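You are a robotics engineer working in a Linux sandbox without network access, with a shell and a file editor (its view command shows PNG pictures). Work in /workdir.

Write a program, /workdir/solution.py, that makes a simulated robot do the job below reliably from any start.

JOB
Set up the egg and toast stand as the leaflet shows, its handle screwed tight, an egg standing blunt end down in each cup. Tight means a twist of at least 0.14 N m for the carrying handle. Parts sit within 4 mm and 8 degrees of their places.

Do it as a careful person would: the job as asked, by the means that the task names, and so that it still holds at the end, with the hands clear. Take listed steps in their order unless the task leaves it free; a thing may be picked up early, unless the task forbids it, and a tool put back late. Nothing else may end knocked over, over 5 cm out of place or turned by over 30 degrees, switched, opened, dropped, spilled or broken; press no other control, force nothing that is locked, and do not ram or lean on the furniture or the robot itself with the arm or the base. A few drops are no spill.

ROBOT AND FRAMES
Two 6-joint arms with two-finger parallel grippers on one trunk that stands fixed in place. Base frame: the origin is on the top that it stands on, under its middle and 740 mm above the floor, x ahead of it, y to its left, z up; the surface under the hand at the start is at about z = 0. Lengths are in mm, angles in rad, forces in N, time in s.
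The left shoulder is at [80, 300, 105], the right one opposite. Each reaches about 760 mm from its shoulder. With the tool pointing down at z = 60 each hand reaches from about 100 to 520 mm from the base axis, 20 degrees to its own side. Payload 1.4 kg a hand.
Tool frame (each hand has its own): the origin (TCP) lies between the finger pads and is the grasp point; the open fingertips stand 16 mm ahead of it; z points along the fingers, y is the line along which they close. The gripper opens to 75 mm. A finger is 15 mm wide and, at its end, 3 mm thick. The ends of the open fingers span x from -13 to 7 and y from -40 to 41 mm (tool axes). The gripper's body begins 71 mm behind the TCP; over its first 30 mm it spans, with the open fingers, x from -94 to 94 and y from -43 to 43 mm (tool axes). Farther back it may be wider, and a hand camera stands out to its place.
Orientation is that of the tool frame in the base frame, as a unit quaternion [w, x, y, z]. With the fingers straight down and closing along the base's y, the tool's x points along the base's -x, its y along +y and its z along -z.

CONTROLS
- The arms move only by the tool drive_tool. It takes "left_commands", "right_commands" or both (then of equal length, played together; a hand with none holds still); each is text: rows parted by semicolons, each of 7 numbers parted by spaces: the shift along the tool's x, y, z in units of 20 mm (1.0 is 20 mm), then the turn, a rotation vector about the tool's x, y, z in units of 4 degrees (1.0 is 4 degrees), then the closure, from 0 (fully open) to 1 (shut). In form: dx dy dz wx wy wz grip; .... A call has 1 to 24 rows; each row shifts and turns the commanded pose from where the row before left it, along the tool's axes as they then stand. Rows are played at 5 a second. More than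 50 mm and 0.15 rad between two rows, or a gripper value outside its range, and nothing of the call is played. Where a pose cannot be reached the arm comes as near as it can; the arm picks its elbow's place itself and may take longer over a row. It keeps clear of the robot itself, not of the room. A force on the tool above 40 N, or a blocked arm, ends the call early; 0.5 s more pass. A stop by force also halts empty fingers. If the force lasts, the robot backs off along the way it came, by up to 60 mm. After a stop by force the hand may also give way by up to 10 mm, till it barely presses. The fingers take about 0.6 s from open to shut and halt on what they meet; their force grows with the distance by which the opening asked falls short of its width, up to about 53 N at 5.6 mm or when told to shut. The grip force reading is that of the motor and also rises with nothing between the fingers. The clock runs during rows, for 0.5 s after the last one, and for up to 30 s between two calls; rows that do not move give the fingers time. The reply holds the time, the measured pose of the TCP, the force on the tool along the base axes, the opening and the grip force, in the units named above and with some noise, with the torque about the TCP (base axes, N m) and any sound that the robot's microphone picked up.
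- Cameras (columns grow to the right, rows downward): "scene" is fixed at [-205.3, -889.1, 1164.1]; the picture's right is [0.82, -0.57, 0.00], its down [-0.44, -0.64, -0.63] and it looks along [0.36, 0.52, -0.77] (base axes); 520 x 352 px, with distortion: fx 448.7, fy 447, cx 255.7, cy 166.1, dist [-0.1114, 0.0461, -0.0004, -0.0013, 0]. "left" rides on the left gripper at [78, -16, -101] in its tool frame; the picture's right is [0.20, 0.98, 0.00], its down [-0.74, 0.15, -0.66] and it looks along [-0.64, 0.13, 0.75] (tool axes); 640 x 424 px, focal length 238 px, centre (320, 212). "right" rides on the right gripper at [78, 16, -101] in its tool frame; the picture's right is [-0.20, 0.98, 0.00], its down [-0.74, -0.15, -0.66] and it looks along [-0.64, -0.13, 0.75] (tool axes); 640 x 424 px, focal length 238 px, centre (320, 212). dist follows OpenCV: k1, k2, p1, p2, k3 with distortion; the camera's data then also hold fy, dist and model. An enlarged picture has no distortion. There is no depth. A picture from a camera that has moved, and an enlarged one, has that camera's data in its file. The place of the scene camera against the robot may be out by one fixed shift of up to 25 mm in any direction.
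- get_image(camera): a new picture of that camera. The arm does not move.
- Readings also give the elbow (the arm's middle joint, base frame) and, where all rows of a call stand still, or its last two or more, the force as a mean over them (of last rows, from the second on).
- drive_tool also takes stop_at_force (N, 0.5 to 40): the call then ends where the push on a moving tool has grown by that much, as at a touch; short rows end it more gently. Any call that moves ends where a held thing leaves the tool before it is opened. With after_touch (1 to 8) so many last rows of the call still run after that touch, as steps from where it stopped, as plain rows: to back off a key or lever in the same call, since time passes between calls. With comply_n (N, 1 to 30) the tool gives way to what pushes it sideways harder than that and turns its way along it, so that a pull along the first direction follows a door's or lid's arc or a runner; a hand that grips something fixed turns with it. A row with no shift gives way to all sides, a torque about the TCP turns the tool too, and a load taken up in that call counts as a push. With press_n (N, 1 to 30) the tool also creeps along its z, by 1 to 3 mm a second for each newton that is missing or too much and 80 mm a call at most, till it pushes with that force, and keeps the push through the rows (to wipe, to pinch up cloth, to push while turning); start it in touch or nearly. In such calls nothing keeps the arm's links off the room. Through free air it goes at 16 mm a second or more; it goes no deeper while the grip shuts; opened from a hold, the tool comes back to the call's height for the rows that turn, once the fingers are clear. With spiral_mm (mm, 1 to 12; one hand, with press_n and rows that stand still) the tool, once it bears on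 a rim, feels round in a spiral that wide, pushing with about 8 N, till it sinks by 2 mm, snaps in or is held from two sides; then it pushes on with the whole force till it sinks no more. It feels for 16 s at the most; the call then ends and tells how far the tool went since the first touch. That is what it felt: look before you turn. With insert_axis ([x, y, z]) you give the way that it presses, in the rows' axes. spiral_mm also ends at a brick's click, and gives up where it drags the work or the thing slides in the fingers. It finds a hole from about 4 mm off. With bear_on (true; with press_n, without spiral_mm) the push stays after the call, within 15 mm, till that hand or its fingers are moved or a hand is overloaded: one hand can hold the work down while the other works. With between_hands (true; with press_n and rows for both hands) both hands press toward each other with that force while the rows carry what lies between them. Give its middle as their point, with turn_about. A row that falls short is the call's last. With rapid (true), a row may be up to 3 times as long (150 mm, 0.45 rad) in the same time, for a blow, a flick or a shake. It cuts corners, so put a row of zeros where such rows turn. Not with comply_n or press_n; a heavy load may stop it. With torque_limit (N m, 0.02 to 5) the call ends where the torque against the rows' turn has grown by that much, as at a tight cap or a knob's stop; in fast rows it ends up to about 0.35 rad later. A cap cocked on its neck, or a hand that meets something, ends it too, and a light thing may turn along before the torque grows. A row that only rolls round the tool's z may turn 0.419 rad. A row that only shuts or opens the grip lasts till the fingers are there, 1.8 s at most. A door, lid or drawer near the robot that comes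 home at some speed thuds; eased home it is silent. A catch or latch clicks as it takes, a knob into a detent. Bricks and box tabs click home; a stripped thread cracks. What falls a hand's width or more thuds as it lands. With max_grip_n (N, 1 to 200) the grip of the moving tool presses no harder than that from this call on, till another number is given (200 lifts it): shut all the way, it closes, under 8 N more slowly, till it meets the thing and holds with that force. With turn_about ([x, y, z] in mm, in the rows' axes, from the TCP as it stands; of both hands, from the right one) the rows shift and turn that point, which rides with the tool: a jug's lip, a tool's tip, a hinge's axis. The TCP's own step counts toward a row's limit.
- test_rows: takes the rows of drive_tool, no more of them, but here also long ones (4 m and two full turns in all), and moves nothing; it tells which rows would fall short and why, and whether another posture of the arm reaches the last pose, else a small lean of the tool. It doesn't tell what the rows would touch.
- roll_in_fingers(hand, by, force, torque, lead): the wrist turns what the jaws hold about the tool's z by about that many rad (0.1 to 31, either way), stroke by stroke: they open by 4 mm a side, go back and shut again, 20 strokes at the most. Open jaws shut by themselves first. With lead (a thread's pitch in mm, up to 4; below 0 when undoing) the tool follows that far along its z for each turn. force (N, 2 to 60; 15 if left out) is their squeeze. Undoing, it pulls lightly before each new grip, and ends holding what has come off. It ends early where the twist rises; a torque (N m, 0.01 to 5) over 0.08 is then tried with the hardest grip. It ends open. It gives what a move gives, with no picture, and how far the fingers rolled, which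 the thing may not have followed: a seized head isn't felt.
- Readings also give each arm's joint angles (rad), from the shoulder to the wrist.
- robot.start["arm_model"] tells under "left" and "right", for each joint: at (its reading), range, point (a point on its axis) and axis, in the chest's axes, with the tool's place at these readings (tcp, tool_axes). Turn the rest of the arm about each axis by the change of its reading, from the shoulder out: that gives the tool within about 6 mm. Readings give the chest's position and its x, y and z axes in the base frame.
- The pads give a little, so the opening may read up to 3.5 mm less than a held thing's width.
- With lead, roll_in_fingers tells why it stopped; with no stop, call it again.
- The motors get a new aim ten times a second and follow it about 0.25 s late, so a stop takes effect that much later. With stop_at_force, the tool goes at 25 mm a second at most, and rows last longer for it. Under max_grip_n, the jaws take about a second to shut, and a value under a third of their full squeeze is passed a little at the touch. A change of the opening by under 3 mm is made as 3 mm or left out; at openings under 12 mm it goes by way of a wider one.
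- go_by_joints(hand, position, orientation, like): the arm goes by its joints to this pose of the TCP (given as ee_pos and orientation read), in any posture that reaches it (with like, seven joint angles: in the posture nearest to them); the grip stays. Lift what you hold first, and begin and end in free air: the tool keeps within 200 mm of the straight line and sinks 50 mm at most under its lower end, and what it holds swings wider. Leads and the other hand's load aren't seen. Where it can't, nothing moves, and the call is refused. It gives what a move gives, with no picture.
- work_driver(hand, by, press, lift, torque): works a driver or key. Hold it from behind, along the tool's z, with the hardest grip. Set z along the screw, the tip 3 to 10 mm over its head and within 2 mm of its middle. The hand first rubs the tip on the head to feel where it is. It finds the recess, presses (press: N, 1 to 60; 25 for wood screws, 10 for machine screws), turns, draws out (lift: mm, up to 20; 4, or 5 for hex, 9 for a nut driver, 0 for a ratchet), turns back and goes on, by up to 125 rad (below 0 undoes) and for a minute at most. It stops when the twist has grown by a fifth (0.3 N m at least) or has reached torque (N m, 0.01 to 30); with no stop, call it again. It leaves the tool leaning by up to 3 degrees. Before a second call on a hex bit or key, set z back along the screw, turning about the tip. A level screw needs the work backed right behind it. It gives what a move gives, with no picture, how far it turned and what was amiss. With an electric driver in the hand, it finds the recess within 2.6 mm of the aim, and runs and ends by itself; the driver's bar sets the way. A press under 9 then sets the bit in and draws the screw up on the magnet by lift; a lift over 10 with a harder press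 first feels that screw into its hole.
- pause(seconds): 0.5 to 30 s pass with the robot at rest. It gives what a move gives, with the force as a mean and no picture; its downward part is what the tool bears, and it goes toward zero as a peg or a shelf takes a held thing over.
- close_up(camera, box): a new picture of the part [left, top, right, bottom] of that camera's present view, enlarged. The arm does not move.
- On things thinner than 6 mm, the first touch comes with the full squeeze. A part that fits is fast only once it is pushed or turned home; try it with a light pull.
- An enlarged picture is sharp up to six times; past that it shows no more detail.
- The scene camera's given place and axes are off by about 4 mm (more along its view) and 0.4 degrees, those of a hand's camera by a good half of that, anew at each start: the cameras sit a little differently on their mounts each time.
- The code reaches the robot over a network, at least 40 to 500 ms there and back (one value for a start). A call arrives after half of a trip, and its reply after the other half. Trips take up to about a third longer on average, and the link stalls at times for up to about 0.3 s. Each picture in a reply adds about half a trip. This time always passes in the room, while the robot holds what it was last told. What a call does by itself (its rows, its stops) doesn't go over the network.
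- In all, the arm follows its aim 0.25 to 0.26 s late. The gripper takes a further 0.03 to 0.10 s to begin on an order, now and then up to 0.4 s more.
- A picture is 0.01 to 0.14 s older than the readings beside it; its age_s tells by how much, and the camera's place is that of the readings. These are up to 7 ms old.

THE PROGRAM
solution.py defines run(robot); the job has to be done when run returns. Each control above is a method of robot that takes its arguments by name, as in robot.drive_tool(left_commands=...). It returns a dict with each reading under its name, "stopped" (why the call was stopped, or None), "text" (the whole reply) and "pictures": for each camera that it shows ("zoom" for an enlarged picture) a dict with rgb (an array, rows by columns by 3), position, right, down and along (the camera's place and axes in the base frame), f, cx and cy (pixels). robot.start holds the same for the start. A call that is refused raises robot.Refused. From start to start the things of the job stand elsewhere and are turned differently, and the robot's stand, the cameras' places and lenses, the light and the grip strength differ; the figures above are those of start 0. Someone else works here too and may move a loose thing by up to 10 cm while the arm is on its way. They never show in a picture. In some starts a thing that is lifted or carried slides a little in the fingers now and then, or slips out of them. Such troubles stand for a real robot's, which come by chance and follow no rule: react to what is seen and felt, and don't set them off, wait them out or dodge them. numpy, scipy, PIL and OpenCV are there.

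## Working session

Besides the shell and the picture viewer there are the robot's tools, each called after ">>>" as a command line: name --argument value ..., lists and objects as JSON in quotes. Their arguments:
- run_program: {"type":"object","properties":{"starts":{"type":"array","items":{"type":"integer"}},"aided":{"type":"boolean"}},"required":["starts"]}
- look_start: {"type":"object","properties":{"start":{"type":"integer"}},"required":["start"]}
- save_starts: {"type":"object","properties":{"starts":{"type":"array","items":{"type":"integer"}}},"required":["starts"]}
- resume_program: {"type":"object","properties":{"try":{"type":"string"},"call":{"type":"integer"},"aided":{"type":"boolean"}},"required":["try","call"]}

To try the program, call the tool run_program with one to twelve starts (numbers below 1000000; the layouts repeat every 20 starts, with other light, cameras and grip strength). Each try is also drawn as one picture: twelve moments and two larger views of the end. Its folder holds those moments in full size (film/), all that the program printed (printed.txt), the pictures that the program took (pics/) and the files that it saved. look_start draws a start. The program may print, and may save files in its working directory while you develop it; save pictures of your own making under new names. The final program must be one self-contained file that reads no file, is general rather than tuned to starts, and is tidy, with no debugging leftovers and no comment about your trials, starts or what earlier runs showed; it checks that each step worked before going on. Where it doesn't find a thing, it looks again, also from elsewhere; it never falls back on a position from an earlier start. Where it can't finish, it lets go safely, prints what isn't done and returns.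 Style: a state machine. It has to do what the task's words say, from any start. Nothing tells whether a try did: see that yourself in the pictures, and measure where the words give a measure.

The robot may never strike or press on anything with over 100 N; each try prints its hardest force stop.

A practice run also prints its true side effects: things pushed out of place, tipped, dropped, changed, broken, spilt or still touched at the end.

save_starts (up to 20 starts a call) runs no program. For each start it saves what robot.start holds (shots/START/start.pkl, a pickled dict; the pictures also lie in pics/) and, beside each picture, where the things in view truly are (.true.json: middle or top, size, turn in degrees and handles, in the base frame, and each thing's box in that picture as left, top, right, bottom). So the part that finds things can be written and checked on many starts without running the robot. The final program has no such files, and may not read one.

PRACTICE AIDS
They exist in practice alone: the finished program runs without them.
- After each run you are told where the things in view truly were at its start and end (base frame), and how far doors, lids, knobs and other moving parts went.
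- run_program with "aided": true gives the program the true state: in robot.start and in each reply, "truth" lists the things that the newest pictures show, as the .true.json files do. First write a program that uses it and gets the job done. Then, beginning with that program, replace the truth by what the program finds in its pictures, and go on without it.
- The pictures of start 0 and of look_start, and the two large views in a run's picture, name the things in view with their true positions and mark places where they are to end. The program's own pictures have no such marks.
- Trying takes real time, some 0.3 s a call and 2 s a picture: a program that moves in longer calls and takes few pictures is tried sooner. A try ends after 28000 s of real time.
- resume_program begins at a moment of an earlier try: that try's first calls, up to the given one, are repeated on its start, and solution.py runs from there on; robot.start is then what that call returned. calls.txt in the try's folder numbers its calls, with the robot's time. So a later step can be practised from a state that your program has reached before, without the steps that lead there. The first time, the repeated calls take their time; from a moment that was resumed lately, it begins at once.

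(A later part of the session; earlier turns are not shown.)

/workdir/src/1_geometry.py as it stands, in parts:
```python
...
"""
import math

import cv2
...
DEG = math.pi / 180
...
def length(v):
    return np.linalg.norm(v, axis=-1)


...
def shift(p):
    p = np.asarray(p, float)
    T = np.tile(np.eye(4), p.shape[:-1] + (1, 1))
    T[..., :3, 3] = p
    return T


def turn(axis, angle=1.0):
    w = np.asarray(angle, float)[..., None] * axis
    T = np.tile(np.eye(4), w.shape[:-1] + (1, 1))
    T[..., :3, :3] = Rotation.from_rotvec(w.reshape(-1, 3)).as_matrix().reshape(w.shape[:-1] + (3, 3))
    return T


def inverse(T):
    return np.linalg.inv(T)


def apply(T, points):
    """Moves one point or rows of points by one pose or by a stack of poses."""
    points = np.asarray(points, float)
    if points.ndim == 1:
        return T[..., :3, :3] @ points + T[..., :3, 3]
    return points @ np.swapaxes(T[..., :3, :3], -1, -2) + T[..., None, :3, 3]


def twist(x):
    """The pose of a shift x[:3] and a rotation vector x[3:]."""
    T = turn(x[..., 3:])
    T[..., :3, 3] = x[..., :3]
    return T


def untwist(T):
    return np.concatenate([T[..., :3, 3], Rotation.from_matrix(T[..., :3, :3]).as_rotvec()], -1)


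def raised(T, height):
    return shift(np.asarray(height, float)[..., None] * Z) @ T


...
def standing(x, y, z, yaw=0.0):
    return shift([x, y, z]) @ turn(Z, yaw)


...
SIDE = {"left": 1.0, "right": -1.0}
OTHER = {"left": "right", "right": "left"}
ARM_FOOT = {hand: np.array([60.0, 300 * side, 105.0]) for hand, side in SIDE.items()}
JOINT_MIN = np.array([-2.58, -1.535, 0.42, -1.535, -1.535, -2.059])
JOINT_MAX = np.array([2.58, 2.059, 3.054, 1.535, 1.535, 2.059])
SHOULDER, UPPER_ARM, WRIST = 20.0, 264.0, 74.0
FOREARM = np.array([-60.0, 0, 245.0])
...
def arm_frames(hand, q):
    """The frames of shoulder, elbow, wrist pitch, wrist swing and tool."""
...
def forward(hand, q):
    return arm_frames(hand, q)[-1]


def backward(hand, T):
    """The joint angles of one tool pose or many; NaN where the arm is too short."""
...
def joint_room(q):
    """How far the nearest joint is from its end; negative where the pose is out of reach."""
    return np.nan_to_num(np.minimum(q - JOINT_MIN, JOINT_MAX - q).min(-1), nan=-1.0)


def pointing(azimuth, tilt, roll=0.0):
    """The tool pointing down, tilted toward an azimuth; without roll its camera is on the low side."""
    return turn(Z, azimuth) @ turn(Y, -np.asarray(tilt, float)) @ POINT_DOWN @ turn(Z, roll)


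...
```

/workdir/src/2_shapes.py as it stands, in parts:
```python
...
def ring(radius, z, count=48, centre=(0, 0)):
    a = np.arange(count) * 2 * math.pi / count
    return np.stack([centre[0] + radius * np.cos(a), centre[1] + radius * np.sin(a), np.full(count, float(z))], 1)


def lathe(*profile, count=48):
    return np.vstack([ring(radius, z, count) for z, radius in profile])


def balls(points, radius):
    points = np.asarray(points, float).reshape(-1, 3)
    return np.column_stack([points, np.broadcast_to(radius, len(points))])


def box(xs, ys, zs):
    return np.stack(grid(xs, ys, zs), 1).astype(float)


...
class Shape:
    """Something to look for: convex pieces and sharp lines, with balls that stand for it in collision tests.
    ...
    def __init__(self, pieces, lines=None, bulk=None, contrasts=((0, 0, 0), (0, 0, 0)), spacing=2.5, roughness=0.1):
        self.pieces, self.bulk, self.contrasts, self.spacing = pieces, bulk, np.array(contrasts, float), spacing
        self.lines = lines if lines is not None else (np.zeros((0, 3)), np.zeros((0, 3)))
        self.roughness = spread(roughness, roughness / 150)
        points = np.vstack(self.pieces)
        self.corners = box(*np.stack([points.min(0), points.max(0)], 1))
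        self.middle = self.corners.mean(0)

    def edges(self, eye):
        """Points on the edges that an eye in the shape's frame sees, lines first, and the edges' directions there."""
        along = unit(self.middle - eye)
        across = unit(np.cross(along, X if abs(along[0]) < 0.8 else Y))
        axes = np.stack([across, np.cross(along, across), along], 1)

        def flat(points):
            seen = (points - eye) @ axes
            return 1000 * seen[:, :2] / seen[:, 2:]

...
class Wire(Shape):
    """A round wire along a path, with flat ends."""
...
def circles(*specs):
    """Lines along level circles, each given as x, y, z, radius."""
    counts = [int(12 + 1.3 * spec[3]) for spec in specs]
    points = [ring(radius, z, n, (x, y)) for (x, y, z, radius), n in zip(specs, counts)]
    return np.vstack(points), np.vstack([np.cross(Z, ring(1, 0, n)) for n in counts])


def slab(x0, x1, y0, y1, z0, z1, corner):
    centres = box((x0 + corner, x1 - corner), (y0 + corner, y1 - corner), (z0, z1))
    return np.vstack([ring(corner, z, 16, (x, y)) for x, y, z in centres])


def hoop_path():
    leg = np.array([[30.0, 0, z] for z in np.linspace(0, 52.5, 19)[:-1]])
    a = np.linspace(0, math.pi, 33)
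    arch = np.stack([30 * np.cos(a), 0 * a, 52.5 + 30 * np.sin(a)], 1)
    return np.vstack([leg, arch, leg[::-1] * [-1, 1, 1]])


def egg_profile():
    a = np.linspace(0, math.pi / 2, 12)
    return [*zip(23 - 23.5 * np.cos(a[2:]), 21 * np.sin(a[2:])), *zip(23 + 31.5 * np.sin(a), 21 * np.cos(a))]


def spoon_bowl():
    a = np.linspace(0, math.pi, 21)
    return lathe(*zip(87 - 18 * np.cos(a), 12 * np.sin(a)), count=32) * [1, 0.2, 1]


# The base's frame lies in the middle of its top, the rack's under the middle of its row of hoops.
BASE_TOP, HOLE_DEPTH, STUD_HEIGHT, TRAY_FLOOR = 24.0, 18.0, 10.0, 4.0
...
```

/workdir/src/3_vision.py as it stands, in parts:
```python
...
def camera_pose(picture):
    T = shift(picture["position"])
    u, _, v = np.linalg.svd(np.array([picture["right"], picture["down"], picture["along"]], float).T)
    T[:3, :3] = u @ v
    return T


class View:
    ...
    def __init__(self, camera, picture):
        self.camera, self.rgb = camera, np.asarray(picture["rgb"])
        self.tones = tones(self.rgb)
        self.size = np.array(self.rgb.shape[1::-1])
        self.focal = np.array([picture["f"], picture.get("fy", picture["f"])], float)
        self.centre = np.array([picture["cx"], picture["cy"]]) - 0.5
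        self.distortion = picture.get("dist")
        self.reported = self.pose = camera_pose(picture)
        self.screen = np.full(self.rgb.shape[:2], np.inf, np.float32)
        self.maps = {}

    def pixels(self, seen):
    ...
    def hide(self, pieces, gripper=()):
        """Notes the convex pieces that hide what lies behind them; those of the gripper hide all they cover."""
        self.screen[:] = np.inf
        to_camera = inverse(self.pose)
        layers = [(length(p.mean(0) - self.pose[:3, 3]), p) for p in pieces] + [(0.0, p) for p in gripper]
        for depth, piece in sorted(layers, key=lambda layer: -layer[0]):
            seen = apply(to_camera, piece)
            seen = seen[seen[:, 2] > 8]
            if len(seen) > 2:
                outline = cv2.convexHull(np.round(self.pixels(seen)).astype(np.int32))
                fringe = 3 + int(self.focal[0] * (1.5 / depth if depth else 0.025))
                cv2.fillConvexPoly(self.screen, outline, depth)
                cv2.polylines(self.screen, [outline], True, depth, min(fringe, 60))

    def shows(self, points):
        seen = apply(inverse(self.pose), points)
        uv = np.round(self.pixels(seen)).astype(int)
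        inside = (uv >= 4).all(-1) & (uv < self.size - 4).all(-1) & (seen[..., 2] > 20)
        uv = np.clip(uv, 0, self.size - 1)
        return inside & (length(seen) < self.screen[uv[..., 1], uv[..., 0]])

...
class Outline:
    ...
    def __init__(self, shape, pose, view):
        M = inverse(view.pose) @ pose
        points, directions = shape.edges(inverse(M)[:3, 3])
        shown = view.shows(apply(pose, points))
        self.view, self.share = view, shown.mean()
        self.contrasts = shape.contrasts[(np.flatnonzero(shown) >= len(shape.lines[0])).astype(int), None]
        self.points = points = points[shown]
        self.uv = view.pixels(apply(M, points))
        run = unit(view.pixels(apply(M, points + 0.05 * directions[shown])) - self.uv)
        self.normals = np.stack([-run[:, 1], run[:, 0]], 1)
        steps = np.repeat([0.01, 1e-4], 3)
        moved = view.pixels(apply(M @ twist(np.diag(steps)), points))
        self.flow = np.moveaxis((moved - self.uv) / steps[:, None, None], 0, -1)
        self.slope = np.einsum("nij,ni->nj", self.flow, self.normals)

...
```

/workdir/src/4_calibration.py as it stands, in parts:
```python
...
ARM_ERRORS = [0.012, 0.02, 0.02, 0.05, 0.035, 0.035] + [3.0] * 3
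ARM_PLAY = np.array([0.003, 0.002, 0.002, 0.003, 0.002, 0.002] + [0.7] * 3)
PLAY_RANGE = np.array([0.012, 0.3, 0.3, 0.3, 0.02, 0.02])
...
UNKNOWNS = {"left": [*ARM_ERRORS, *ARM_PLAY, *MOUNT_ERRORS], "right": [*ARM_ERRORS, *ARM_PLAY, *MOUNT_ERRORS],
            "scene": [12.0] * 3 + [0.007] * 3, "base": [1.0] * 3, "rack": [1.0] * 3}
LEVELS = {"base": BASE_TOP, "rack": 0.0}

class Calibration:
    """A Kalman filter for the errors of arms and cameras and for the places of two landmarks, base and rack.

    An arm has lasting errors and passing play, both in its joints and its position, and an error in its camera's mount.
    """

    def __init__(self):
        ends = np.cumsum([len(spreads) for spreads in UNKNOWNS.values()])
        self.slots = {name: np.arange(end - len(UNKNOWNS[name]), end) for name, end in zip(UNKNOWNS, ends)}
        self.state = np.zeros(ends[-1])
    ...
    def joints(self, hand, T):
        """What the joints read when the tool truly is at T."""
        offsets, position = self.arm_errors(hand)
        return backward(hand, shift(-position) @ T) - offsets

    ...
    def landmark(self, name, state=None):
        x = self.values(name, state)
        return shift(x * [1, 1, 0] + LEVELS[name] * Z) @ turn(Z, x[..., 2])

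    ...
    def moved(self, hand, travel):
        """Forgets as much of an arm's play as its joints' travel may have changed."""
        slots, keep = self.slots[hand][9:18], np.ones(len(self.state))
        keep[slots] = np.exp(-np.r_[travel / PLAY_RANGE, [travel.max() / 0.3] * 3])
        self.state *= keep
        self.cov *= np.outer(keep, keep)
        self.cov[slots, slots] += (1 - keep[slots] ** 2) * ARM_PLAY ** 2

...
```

```bash
cd /workdir && python3 - <<'E'
p='src/2_shapes.py'; s=open(p).read()
s=s[:s.index("# The base's frame lies")]
s=s.replace('''        self.middle = self.corners.mean(0)

    def edges(self, eye):
        """Points on the edges that an eye in the shape's frame sees, lines''','''        self.middle = self.corners.mean(0)
        self.lowest = -np.inf

    def above(self, height):
        """The same shape with all below a height sunk out of sight."""
        shape = copy.copy(self)
        shape.lowest = height
        return shape

    def edges(self, eye):
        """Points on the edges that an eye in the shape's frame sees, lines''')
s+='''# The base's frame lies in the middle of its top, a tray's under its middle. The rack is the tray with sockets.
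BASE_TOP, HOLE_DEPTH, STUD_HEIGHT = 24.0, 18.0, 10.0
TRAY_FLOOR, TRAY_RIM, SOCKET_DEPTH = 4.0, 9.0, 14.0
BASE_HALF, TRAY_HALF = np.array([123.0, 76.0]), np.array([154.5, 139.7])
QUARTERS = [(1, 1), (1, -1), (-1, 1), (-1, -1)]
CUP_HOLES = [(93 * a, 40 * b, 0, 15.5) for a, b in QUARTERS]
SPOON_HOLES = [(38 * a, 59 * b, 0, 5) for a, b in QUARTERS]
HOOP_HOLES = [[(x, y, 0, 3) for y in (30, -30)] for x in (-48, -25, 25, 48)]
SALT_HOLE = (0, -54, 0, 14.5)
RACK_HOOPS = [standing(77.5, y, TRAY_FLOOR) for y in (-42.5, 2.5, 47.5, 92.5)]
RACK_SPOONS = [standing(-95.5, y, TRAY_FLOOR, math.pi / 2) for y in (-92.5, -32.5, 27.5, 87.5)]


def base_shape(holes):
    return Shape([slab(BASE_HALF, -HOLE_DEPTH, 0, 25)], circles(*holes) if holes else None,
                 contrasts=((0.9, 0.4, 0), (0, 0, 0)), spacing=10)


TRAY = Shape([slab(TRAY_HALF, 0, TRAY_RIM, 12)], contrasts=((0, 0, 0), (0.3, 0.9, 0)), spacing=6, roughness=1.0)
HOOP = Wire(hoop_path(), 2.5)
HANDLE = Shape([lathe((0, 11), (12, 11)), lathe((12, 5), (80, 5)), lathe((80, 9), (85, 14), (107, 14), (115, 8.5))],
               circles((0, 0, 12, 11)),
               bulk=np.vstack([balls(lathe((2, 9), (10, 9), (87, 12), (96, 12), (106, 12), (113, 7), count=14), 2),
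                               balls(lathe(*[(z, 0) for z in range(16, 84, 6)], count=1), 5.5)]))
SALT = Shape([lathe((0, 13.5), (0.5, 14), (52, 14), (58, 8))],
             bulk=balls(lathe((2, 12), (18, 12), (34, 12), (50, 12), (56, 6), count=12), 2))
CUP = Shape([lathe((0, 14.3), (0.7, 15), (20, 15)), lathe((20, 15), (28, 22.5), (42, 22.5))], circles((0, 0, 42, 19)),
            bulk=np.vstack([balls(lathe((2, 13), count=12), 2), balls(lathe((30, 20.5), (40, 20.5), count=20), 2)]))
EGG = Shape([lathe(*egg_profile())], bulk=balls([[0, 0, 21.5], [0, 0, 29], [0, 0, 38]], [21.3, 20.5, 16.7]))
SPOON = Shape([lathe((0, 3.8), (0.7, 4.5), (59, 4.5), (60, 3.5), count=24), spoon_bowl()], spacing=1.8,
              bulk=np.vstack([balls(lathe(*[(z, 0) for z in range(4, 70, 6)], count=1), 4.5),
                              balls(ring(1, 0, 16)[:, [0, 2, 1]] * [10, 0, 16] + 87 * Z, 2.2)]))

# The gripper in the tool's frame; a finger's y counts outward from its pad.
FULL_GAP = 75.0
FINGER = [np.array([[x, y, z] for z, back, thick in part for x in (8, back) for y in (0, thick)], float)
          for part in ([(16, -4, 3.5), (0, -18, 7), (-20, -37, 11.5)],
                       [(-20, -37, 11.5), (-40, -63, 18)],
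                       [(-40, -63, 18), (-54, -96, 24), (-80, -96, 24)])]
PALM = box((-96, 8), (-44, 44), (-64, -112))
CAMERA_PLACE = {hand: np.array([87, -16 * side, -113]) for hand, side in SIDE.items()}
GRIPPER_BODY = {hand: [PALM, lathe((-90, 31), (-200, 31), count=8) - 44 * X, box((-15, 80), (-18, 18), (-112, -131)),
                       apply(shift(place) @ turn(Y, -0.7), box((-13, 13), (-14, 14), (-13, 13)))]
                for hand, place in CAMERA_PLACE.items()}
POLE = balls([[0, 0, z] for z in range(20, 500, 60)], 45)


def finger_pieces(gap):
    return [(piece + Y * gap / 2) * [1, side, 1] for piece in FINGER for side in (1, -1)]


def placed(T, bulk):
    """Moves balls by one pose or by a stack of poses."""
    centres = apply(T, bulk[:, :3])
    return np.concatenate([centres, np.broadcast_to(bulk[:, 3:], centres.shape[:-1] + (1,))], -1)


def arm_bulk(hand, q):
    """Balls for an arm's foot and upper arm, for its forearm and wrist, and for its gripper."""
    shoulder, elbow, _, swing, tool = arm_frames(hand, q)
    foot = np.broadcast_to(shift(ARM_FOOT[hand]), tool.shape)
    gripper = balls([[-44, 0, -125], [-20, 0, -80], [-68, 0, -80], [-25, 0, -35], [0, 0, -5], CAMERA_PLACE[hand]],
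                    [45, 62, 62, 52, 42, 22])
    return (np.concatenate([placed(foot, balls([[0, 0, -70], [0, 0, 0]], 55)),
                            placed(shoulder, balls(np.linspace(60 * Z, UPPER_ARM * Z, 4), 48))], -2),
            np.concatenate([placed(elbow, balls(np.linspace([-50, 0, 50], FOREARM, 4), 44)),
                            placed(swing, balls([[0, 0, 0], [-60, 0, 0]], 45))], -2),
            placed(tool, gripper))


'''
s=s.replace('''def slab(x0, x1, y0, y1, z0, z1, corner):
    centres = box((x0 + corner, x1 - corner), (y0 + corner, y1 - corner), (z0, z1))
    return np.vstack([ring(corner, z, 16, (x, y)) for x, y, z in centres])
''','''def slab(half, bottom, top, corner):
    return np.vstack([ring(corner, z, 16, (half - corner) * quarter) for quarter in QUARTERS for z in (bottom, top)])
''')
open(p,'w').write(s)
p='src/1_geometry.py'; s=open(p).read()
s=s.replace("import math\n","import copy\nimport math\nfrom dataclasses import dataclass\n"); open(p,'w').write(s)
p='src/3_vision.py'; s=open(p).read()
s=s.replace('''        shown = view.shows(apply(pose, points))
        self.view, self.share = view, shown.mean()
''','''        bare = points[:, 2] >= shape.lowest
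        shown = bare & view.shows(apply(pose, points))
        self.view, self.share = view, shown.sum() / max(bare.sum(), 1)
''')
s=s.replace("layers = [(length(p.mean(0) - self.pose[:3, 3]), p)","layers = [(length(p - self.pose[:3, 3]).min(), p)")
s=s.replace("        self.maps = {}\n","        self.q, self.maps = None, {}\n")
open(p,'w').write(s)
p='src/4_calibration.py'; s=open(p).read()
s=s.replace('''"base": [1.0] * 3, "rack": [1.0] * 3}
LEVELS = {"base": BASE_TOP, "rack": 0.0}''','''"base": [1.0] * 3, "rack": [1.0] * 3, "tray": [1.0] * 3}
LEVELS = {"base": BASE_TOP, "rack": 0.0, "tray": 0.0}''').replace("of two landmarks, base and rack.","of the landmarks: base, rack and tray.")
s=s.replace("[0.003, 0.002, 0.002, 0.003, 0.002, 0.002] + [0.7] * 3","[0.003, 0.003, 0.003, 0.004, 0.002, 0.002] + [1.0] * 3")
open(p,'w').write(s)
E
cat > src/5_world.py <<'E'
# ---------------------------------------------------------------- what the robot knows


class Setback(Exception):
    """A step did not turn out as planned."""


def grasp(point, tilt, depth):
    """The tool in a part's frame: its pads meet a point, this far ahead of the TCP, and it tilts along the part's x."""
    return shift(point) @ pointing(0.0, tilt * DEG) @ shift(-depth * Z)


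def on_arch(angle):
    return [-30 * math.sin(angle * DEG), 0, 52.5 + 30 * math.cos(angle * DEG)]


@dataclass(eq=False)
class Kind:
    """One sort of part and how to handle it."""
    name: str
    shape: Shape
    tones: tuple        # the least and the most of its two colour tones, if it has a colour of its own
    grasps: list        # each with a cost
    turns: int          # in how many equal turns about its axis it looks the same
    width: float        # between the pads
    slack: float        # on either side when the fingers come down over it
    squeeze: float
    headroom: float     # how far over its grasp the fingers are clear of it
    entry: float        # how far it sinks from the mouth of its seat


ROUND = 24
KINDS = {kind.name: kind for kind in [
    Kind("handle", HANDLE, ((0.25, 0.05), (0.95, 0.65)), [(grasp(98 * Z, t, 5), t / 12) for t in range(0, 41, 5)],
         ROUND, 27.5, 12, 200, 45, STUD_HEIGHT),
    Kind("hoop", HOOP, None, [(grasp(on_arch(a), t, 8), abs(a) / 30 + t / 60) for a in (0, 15, 30, 45)
                              for t in range(0, 53, 4)], 2, 4.2, 8, 200, 28, HOLE_DEPTH),
    Kind("salt pot", SALT, ((-0.2, -0.15), (0.22, 0.3)), [(grasp(45 * Z, t, 6), abs(t - 10) / 30)
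                                                          for t in range(-10, 41, 10)], ROUND, 27.4, 9, 25, 42, HOLE_DEPTH),
    Kind("cup", CUP, ((-1.2, -0.7), (-0.12, -0.03)), [(grasp(35 * Z, t, 6), abs(t - 8) / 30) for t in range(0, 33, 8)],
         ROUND, 44.5, 9, 20, 48, HOLE_DEPTH),
    Kind("egg", EGG, ((0.2, 0.15), (0.8, 0.75)), [(grasp(25 * Z, t, 8), abs(t - 8) / 30) for t in range(0, 25, 8)],
         ROUND, 40.5, 9, 9, 55, 13),
    Kind("spoon", SPOON, None, [(grasp(87 * Z, t, 5), abs(t - 15) / 30) for t in range(0, 56, 5)],
         2, 4.0, 9, 200, 36, HOLE_DEPTH)]}


@dataclass(eq=False)
class Part:
    """A part with its pose in the frame of what holds it: the table, the rack, the base or a hand."""
    kind: Kind
    frame: str
    pose: np.ndarray
    doubt: np.ndarray = None


@dataclass(eq=False)
class Seat:
    """A place on the base that the leaflet fills with a part."""
    kind: Kind
    pose: np.ndarray
    holes: list
    part: Part = None
    tries: int = 0


def leaflet():
    """The seats in the leaflet's order."""
    def sunk(name, holes, yaw=0.0):
        return Seat(KINDS[name], standing(*np.mean(holes, 0)[:2], -HOLE_DEPTH, yaw), holes)

    return ([Seat(KINDS["handle"], np.eye(4), [])] + [sunk("hoop", pair, math.pi / 2) for pair in HOOP_HOLES]
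            + [sunk("salt pot", [SALT_HOLE])] + [sunk("cup", [hole]) for hole in CUP_HOLES]
            + [Seat(KINDS["egg"], standing(x, y, 11), []) for x, y, _, _ in CUP_HOLES]
            + [sunk("spoon", [hole]) for hole in SPOON_HOLES])


class Arm:
    """An arm as its motors know it: the angles that it was told, those that it reads, and why they differ.

    A joint comes to rest short of its command by a sag and, against its last motion, by a drag. Both are learnt.
    """

    def __init__(self, hand, start):
        self.hand, self.closure = hand, 0.0
        self.read(start)
        self.told = self.q
        self.mount = inverse(forward(hand, self.q)) @ camera_pose(start["pictures"][hand])
        self.lag = np.column_stack([np.zeros(6), [0.005, 0.009, 0.009, 0.011, 0.01, 0.007]])
        self.lag_cov = np.tile(np.diag([0.008, 0.005]) ** 2, (6, 1, 1))

    def read(self, reply):
        w, x, y, z = reply[f"{self.hand}_orientation"]
        self.q = backward(self.hand, twist(np.r_[reply[f"{self.hand}_ee_pos"], Rotation.from_quat([x, y, z, w]).as_rotvec()]))
        self.gap = reply[f"{self.hand}_finger_gap"]
        self.force, self.torque = np.array(reply[f"{self.hand}_force"]), np.array(reply[f"{self.hand}_torque"])

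    def commands(self, path):
        """The commands that take the joints along a path, and each joint's last sense of motion, from -1 to 1."""
        sense, commands = np.zeros(6), []
        for before, q in zip([self.q, *path], path):
            sense = np.clip(sense + (q - before) / 0.0015, -1, 1)
            commands.append(q + self.lag[:, 0] + sense * self.lag[:, 1])
        return np.clip(commands, JOINT_MIN - 0.03, JOINT_MAX + 0.03), sense

    def learn_lag(self, sense, travel):
        self.lag_cov += np.diag([0.004, 0.001]) ** 2 * min(1.0, 0.02 + travel)
        for j in np.flatnonzero(abs(sense) == 1):
            h, cov = np.array([1, sense[j]]), self.lag_cov[j]
            gain = cov @ h / (h @ cov @ h + 0.0025 ** 2)
            self.lag[j] += gain * np.clip(self.told[j] - self.q[j] - h @ self.lag[j], -0.015, 0.015)
            self.lag_cov[j] = cov - np.outer(gain, h @ cov)


class World:
    """Where the arms, the landmarks and the parts are believed to be."""

    def __init__(self, start):
        self.calibration = Calibration()
        self.arms = {hand: Arm(hand, start) for hand in SIDE}
        self.landmarks, self.parts, self.seats = set(), [], leaflet()
        self.surveyed = False

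    def frame(self, name):
        if name in SIDE:
            return self.calibration.tool(name, self.arms[name].q)
        return self.calibration.landmark(name) if name in LEVELS else np.eye(4)

    def pose(self, part):
        return self.frame(part.frame) @ part.pose

    def attach(self, part, frame):
        part.frame, part.pose = frame, inverse(self.frame(frame)) @ self.pose(part)

    def held(self, hand):
        return next((part for part in self.parts if part.frame == hand), None)

    def shape(self, landmark):
        if landmark != "base":
            return TRAY
        return base_shape([hole for seat in self.seats if not seat.part for hole in seat.holes])

    def leaflet_front(self):
        """The leaflet stands behind the trays and leans away from the robot."""
        return max([self.frame(name)[0, 3] + TRAY_HALF[0] + 5 for name in self.landmarks - {"base"}], default=500.0)

    def ground(self, points):
        """The height of what lies under points."""
        height = np.full(points.shape[:-1], 0.0 if self.surveyed else 115.0)
        for name in self.landmarks:
            half, top = (BASE_HALF, BASE_TOP) if name == "base" else (TRAY_HALF, TRAY_FLOOR)
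            over = (abs(apply(inverse(self.frame(name)), points)[..., :2]) < half).all(-1)
            height = np.maximum(height, over * top)
        return height


class Hull:
    """Convex pieces as their face planes, for a cautious measure of distance."""

    def __init__(self, pieces):
        planes = [np.unique(ConvexHull(piece).equations.round(6), axis=0) for piece in pieces]
        self.planes, self.starts = np.vstack(planes), np.cumsum([0] + [len(p) for p in planes[:-1]])

    def distance(self, points):
        return np.maximum.reduceat(points @ self.planes[:, :3].T + self.planes[:, 3], self.starts, axis=1).min(1)


FINGER_HULL = Hull(FINGER)
BODY_HULL = {hand: Hull(pieces) for hand, pieces in GRIPPER_BODY.items()}
FAR = 40.0


def gaps(a, b):
    """The least distance between two sets of balls."""
    apart = length(a[..., :, None, :3] - b[..., None, :, :3]) - a[..., :, None, 3] - b[..., None, :, 3]
    return apart.min((-1, -2), initial=FAR)


class Obstacles:
    """All that one arm must keep clear of."""

    def __init__(self, world, hand, ignoring=(), other_arm=True):
        self.world, self.hand = world, hand
        self.robot = np.vstack([POLE, *arm_bulk(OTHER[hand], world.arms[OTHER[hand]].q)[:3 if other_arm else 0]])
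        self.bulk = np.vstack([self.robot] + [placed(world.pose(part), part.kind.shape.bulk) for part in world.parts
                                              if part.frame != hand and part not in ignoring])

    def room_clearance(self, bulk):
        points, radius = bulk[..., :3], bulk[..., 3]
        over = points[..., 2] - self.world.ground(points)
        before = 0.87 * (self.world.leaflet_front() + 0.55 * np.minimum(points[..., 2], 260) - points[..., 0])
        return (np.minimum(over, before) - radius).min(-1)

    def gripper_clearance(self, tools, gap):
        corners = balls(np.vstack(finger_pieces(gap) + GRIPPER_BODY[self.hand]), 0)
        clear = np.minimum(self.room_clearance(placed(tools, corners)), FAR)
        local = apply(inverse(tools), self.bulk[:, :3])
        poses, near = np.nonzero((abs(local - [3, 0, -92]) - self.bulk[:, 3:] < np.array([105, 62, 108]) + FAR).all(-1))
        if len(near):
            points = local[poses, near]
            beside = np.column_stack([points[:, 0], abs(points[:, 1]) - gap / 2, points[:, 2]])
            distance = np.minimum(BODY_HULL[self.hand].distance(points), FINGER_HULL.distance(beside))
            np.minimum.at(clear, poses, distance - self.bulk[near, 3])
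        return clear

    def load_clearance(self, loads):
        clear = self.room_clearance(loads)
        for i, load in enumerate(loads):
            middle = load[:, :3].mean(0)
            reach = (length(load[:, :3] - middle) + load[:, 3]).max() + FAR
            clear[i] = min(clear[i], gaps(load, self.bulk[length(self.bulk[:, :3] - middle) - self.bulk[:, 3] < reach]))
        return clear

    def clearance(self, q, gap, load=None):
        """For rows of joint angles, how far the arm, its gripper and the balls of a load are from anything else."""
        tools = self.world.calibration.tool(self.hand, q)
        upper, fore, gripper = arm_bulk(self.hand, q)
        measures = [self.gripper_clearance(tools, gap), gaps(fore, self.robot), self.room_clearance(fore),
                    gaps(upper, gripper) + 10]
        if load is not None:
            measures.append(self.load_clearance(placed(tools, load)))
        return np.min(measures, axis=0)


E
cat > src/6_motion.py <<'E'
# ---------------------------------------------------------------- motion

PARKED = np.array([0.0, -0.45, 1.25, 1.45, 0.0, 0.0])


def lifted(hand, q, rise, pull=0.0):
    """Joint angles that hold the wrist higher and nearer to the arm's foot; the tool tilts where it must."""
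    T = raised(forward(hand, q), rise)
    inward = -np.array([math.cos(q[0]), math.sin(q[0]), 0])
    options = backward(hand, shift(np.outer(pull + np.arange(0, 200, 20), inward)) @ T)
    options = options[np.isfinite(options).all(1) & (abs(options[:, 0] - q[0]) < 0.1)]
    return np.clip(options[0], JOINT_MIN, JOINT_MAX) if len(options) else q


def paced(hand, corners, stride, ramp=()):
    """Joint angles along straight lines through corners, about a stride of the tool apart, slower at both ends."""
    dense = np.vstack([np.linspace(a, b, 16) for a, b in zip(corners, corners[1:])])
    tools = forward(hand, dense)
    steps = untwist(inverse(tools[:-1]) @ tools[1:])
    run = np.r_[0, np.cumsum(np.maximum(length(steps[:, :3]), 320 * length(steps[:, 3:])) / stride + 1e-9)]
    speeds = np.r_[ramp, np.ones(max(math.ceil(run[-1] - 2 * sum(ramp)), 0 if ramp else 1)), ramp[::-1]]
    at = np.cumsum(speeds) / speeds.sum() * run[-1]
    return np.stack([np.interp(at, run, angles) for angles in dense.T], 1)


def route(obstacles, start, goal, gap, load, margin=18.0):
    """The corners of a short way between two sets of joint angles that keeps clear of obstacles."""
    hand = obstacles.hand
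    detours = [(0, 0), (35, 0), (75, 0), (125, 0), (60, 80), (130, 130), (190, 40)]
    outs, ins = ([lifted(hand, q, *detour) for detour in detours] for q in (start, goal))
    ways = [[start, a, b, goal] for a in outs for b in ins]
    best = (-np.inf, None)
    for way, q in sorted([(way, paced(hand, way, 12)) for way in ways], key=lambda item: len(item[1])):
        q = np.vstack([start, q])
        clear = obstacles.clearance(q, gap, load)
        gained = 2.5 * np.arange(len(q)) - 2
        spare = (clear - np.minimum(margin, np.minimum(clear[0] + gained, clear[-1] + gained[::-1]))).min()
        if spare >= 0:
            return way
        best = max(best, (spare, way), key=lambda item: item[0])
    log("tight route", hand, best[0])  # DEV
    if best[0] < -0.7 * margin:
        raise Setback(f"the {hand} arm has no free way")
    return best[1]


class Motion:
    """Moves arms and fingers. Poses are true ones, as far as the calibration knows."""

    def __init__(self, robot, world):
        self.robot, self.world, self.calibration = robot, world, world.calibration

    def take_in(self, reply):
        for hand, arm in self.world.arms.items():
            before = arm.q
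            arm.read(reply)
            self.calibration.moved(hand, abs(arm.q - before))

    def relax(self, hand):
        """Tells the arm to be where it is, which also makes its command known again."""
        arm = self.world.arms[hand]
        arm.told = np.clip(arm.q + arm.lag[:, 0], JOINT_MIN, JOINT_MAX)
        T = forward(hand, arm.told)
        x, y, z, w = Rotation.from_matrix(T[:3, :3]).as_quat().tolist()
        try:
            self.take_in(self.robot.go_by_joints(hand=hand, position=T[:3, 3].tolist(), orientation=[w, x, y, z]))
        except self.robot.Refused:
            log("relax refused")  # DEV
            arm.lag_cov[:, 0, 0] += 0.02 ** 2

    def drive(self, hand, commands, **options):
        """Plays joint commands as rows of the tool."""
        arm, rows = self.world.arms[hand], []
        for before, q in zip([arm.told, *commands], commands):
            step = untwist(inverse(forward(hand, before)) @ forward(hand, q))
            count = 1 + int(max(length(step[:3]) / 48, length(step[3:]) / 0.145))
            tools = forward(hand, np.linspace(before, q, count + 1))
            rows.extend(untwist(inverse(tools[:-1]) @ tools[1:]) / np.repeat([20, 4 * DEG], 3))
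        arm.told = commands[-1]
        for chunk in np.array_split(rows, math.ceil(len(rows) / 24)):
            text = ";".join(" ".join(f"{value:.5f}" for value in [*row, arm.closure]) for row in chunk)
            reply = self.robot.drive_tool(**{f"{hand}_commands": text}, **options)
            self.take_in(reply)
            if reply["stopped"] or abs(arm.told - arm.q).max() > 0.15 and chunk[-1] is rows[-1]:
                self.relax(hand)
                raise Setback(f"the {hand} arm was stopped: {reply['stopped']}")

    def follow(self, hand, path, free=True):
        """Takes the joints along a path; a move in free air also shows how much they lag."""
        arm = self.world.arms[hand]
        if joint_room(np.asarray(path)).min() < -0.035:
            raise Setback(f"the {hand} arm does not reach")
        travel = abs(path[-1] - arm.q).max()
        commands, sense = arm.commands(path)
        self.drive(hand, commands)
        if free:
            arm.learn_lag(sense, travel)

    def travel(self, hand, goal, gap=None):
        """Goes round obstacles to a set of joint angles, and brings empty fingers to a gap on the way."""
        arm, part = self.world.arms[hand], self.world.held(hand)
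        if joint_room(goal) < -0.03:
            raise Setback(f"the {hand} arm does not reach")
        if gap is not None:
            arm.closure = 1 - gap / FULL_GAP
        elif abs(goal - arm.q).max() < 0.02:
            return
        load = placed(part.pose, part.kind.shape.bulk) if part else None
        way = route(Obstacles(self.world, hand), arm.q, goal, max(arm.gap, gap or 0), load)
        self.follow(hand, paced(hand, way, 38, ramp=(0.25, 0.65)))

    def line(self, hand, start, poses, stride):
        tools = []
        for a, b in zip([start, *poses], poses):
            step = untwist(inverse(a) @ b)
            count = max(1, math.ceil(max(length(step[:3]), 160 * length(step[3:])) / stride))
            tools.extend(a @ twist(np.outer(np.arange(1, count + 1) / count, step)))
        return self.calibration.joints(hand, np.array(tools))

    def slide(self, hand, *poses, stride=10.0, free=True):
        """Moves the tool along straight lines through poses."""
        self.follow(hand, self.line(hand, self.world.frame(hand), poses, stride), free)

    def settle(self, hand, pose, tolerance=1.2):
        for _ in range(4):
            if length(self.world.frame(hand)[:3, 3] - pose[:3, 3]) <= tolerance:
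                return
            self.slide(hand, pose, stride=4)

    def open(self, hand, gap):
        arm = self.world.arms[hand]
        arm.closure = 1 - min(gap, FULL_GAP) / FULL_GAP
        self.drive(hand, [arm.told] * 2)

    def close(self, hand, squeeze):
        arm = self.world.arms[hand]
        arm.closure = 1.0
        self.drive(hand, [arm.q + arm.lag[:, 0]] * 3, max_grip_n=squeeze)

    def park(self, hand, yaw=0.0):
        self.travel(hand, PARKED + yaw * np.eye(6)[0])


E
python3 - <<'E'
p='/workdir/src/6_motion.py'; s=open(p).read()
s=s.replace('''            if reply["stopped"] or abs(arm.told - arm.q).max() > 0.15 and chunk[-1] is rows[-1]:
''','''            if reply["stopped"] or any("out of reach" in key for key in reply):
''')
open(p,'w').write(s)
E
```

```text
(no output)
```

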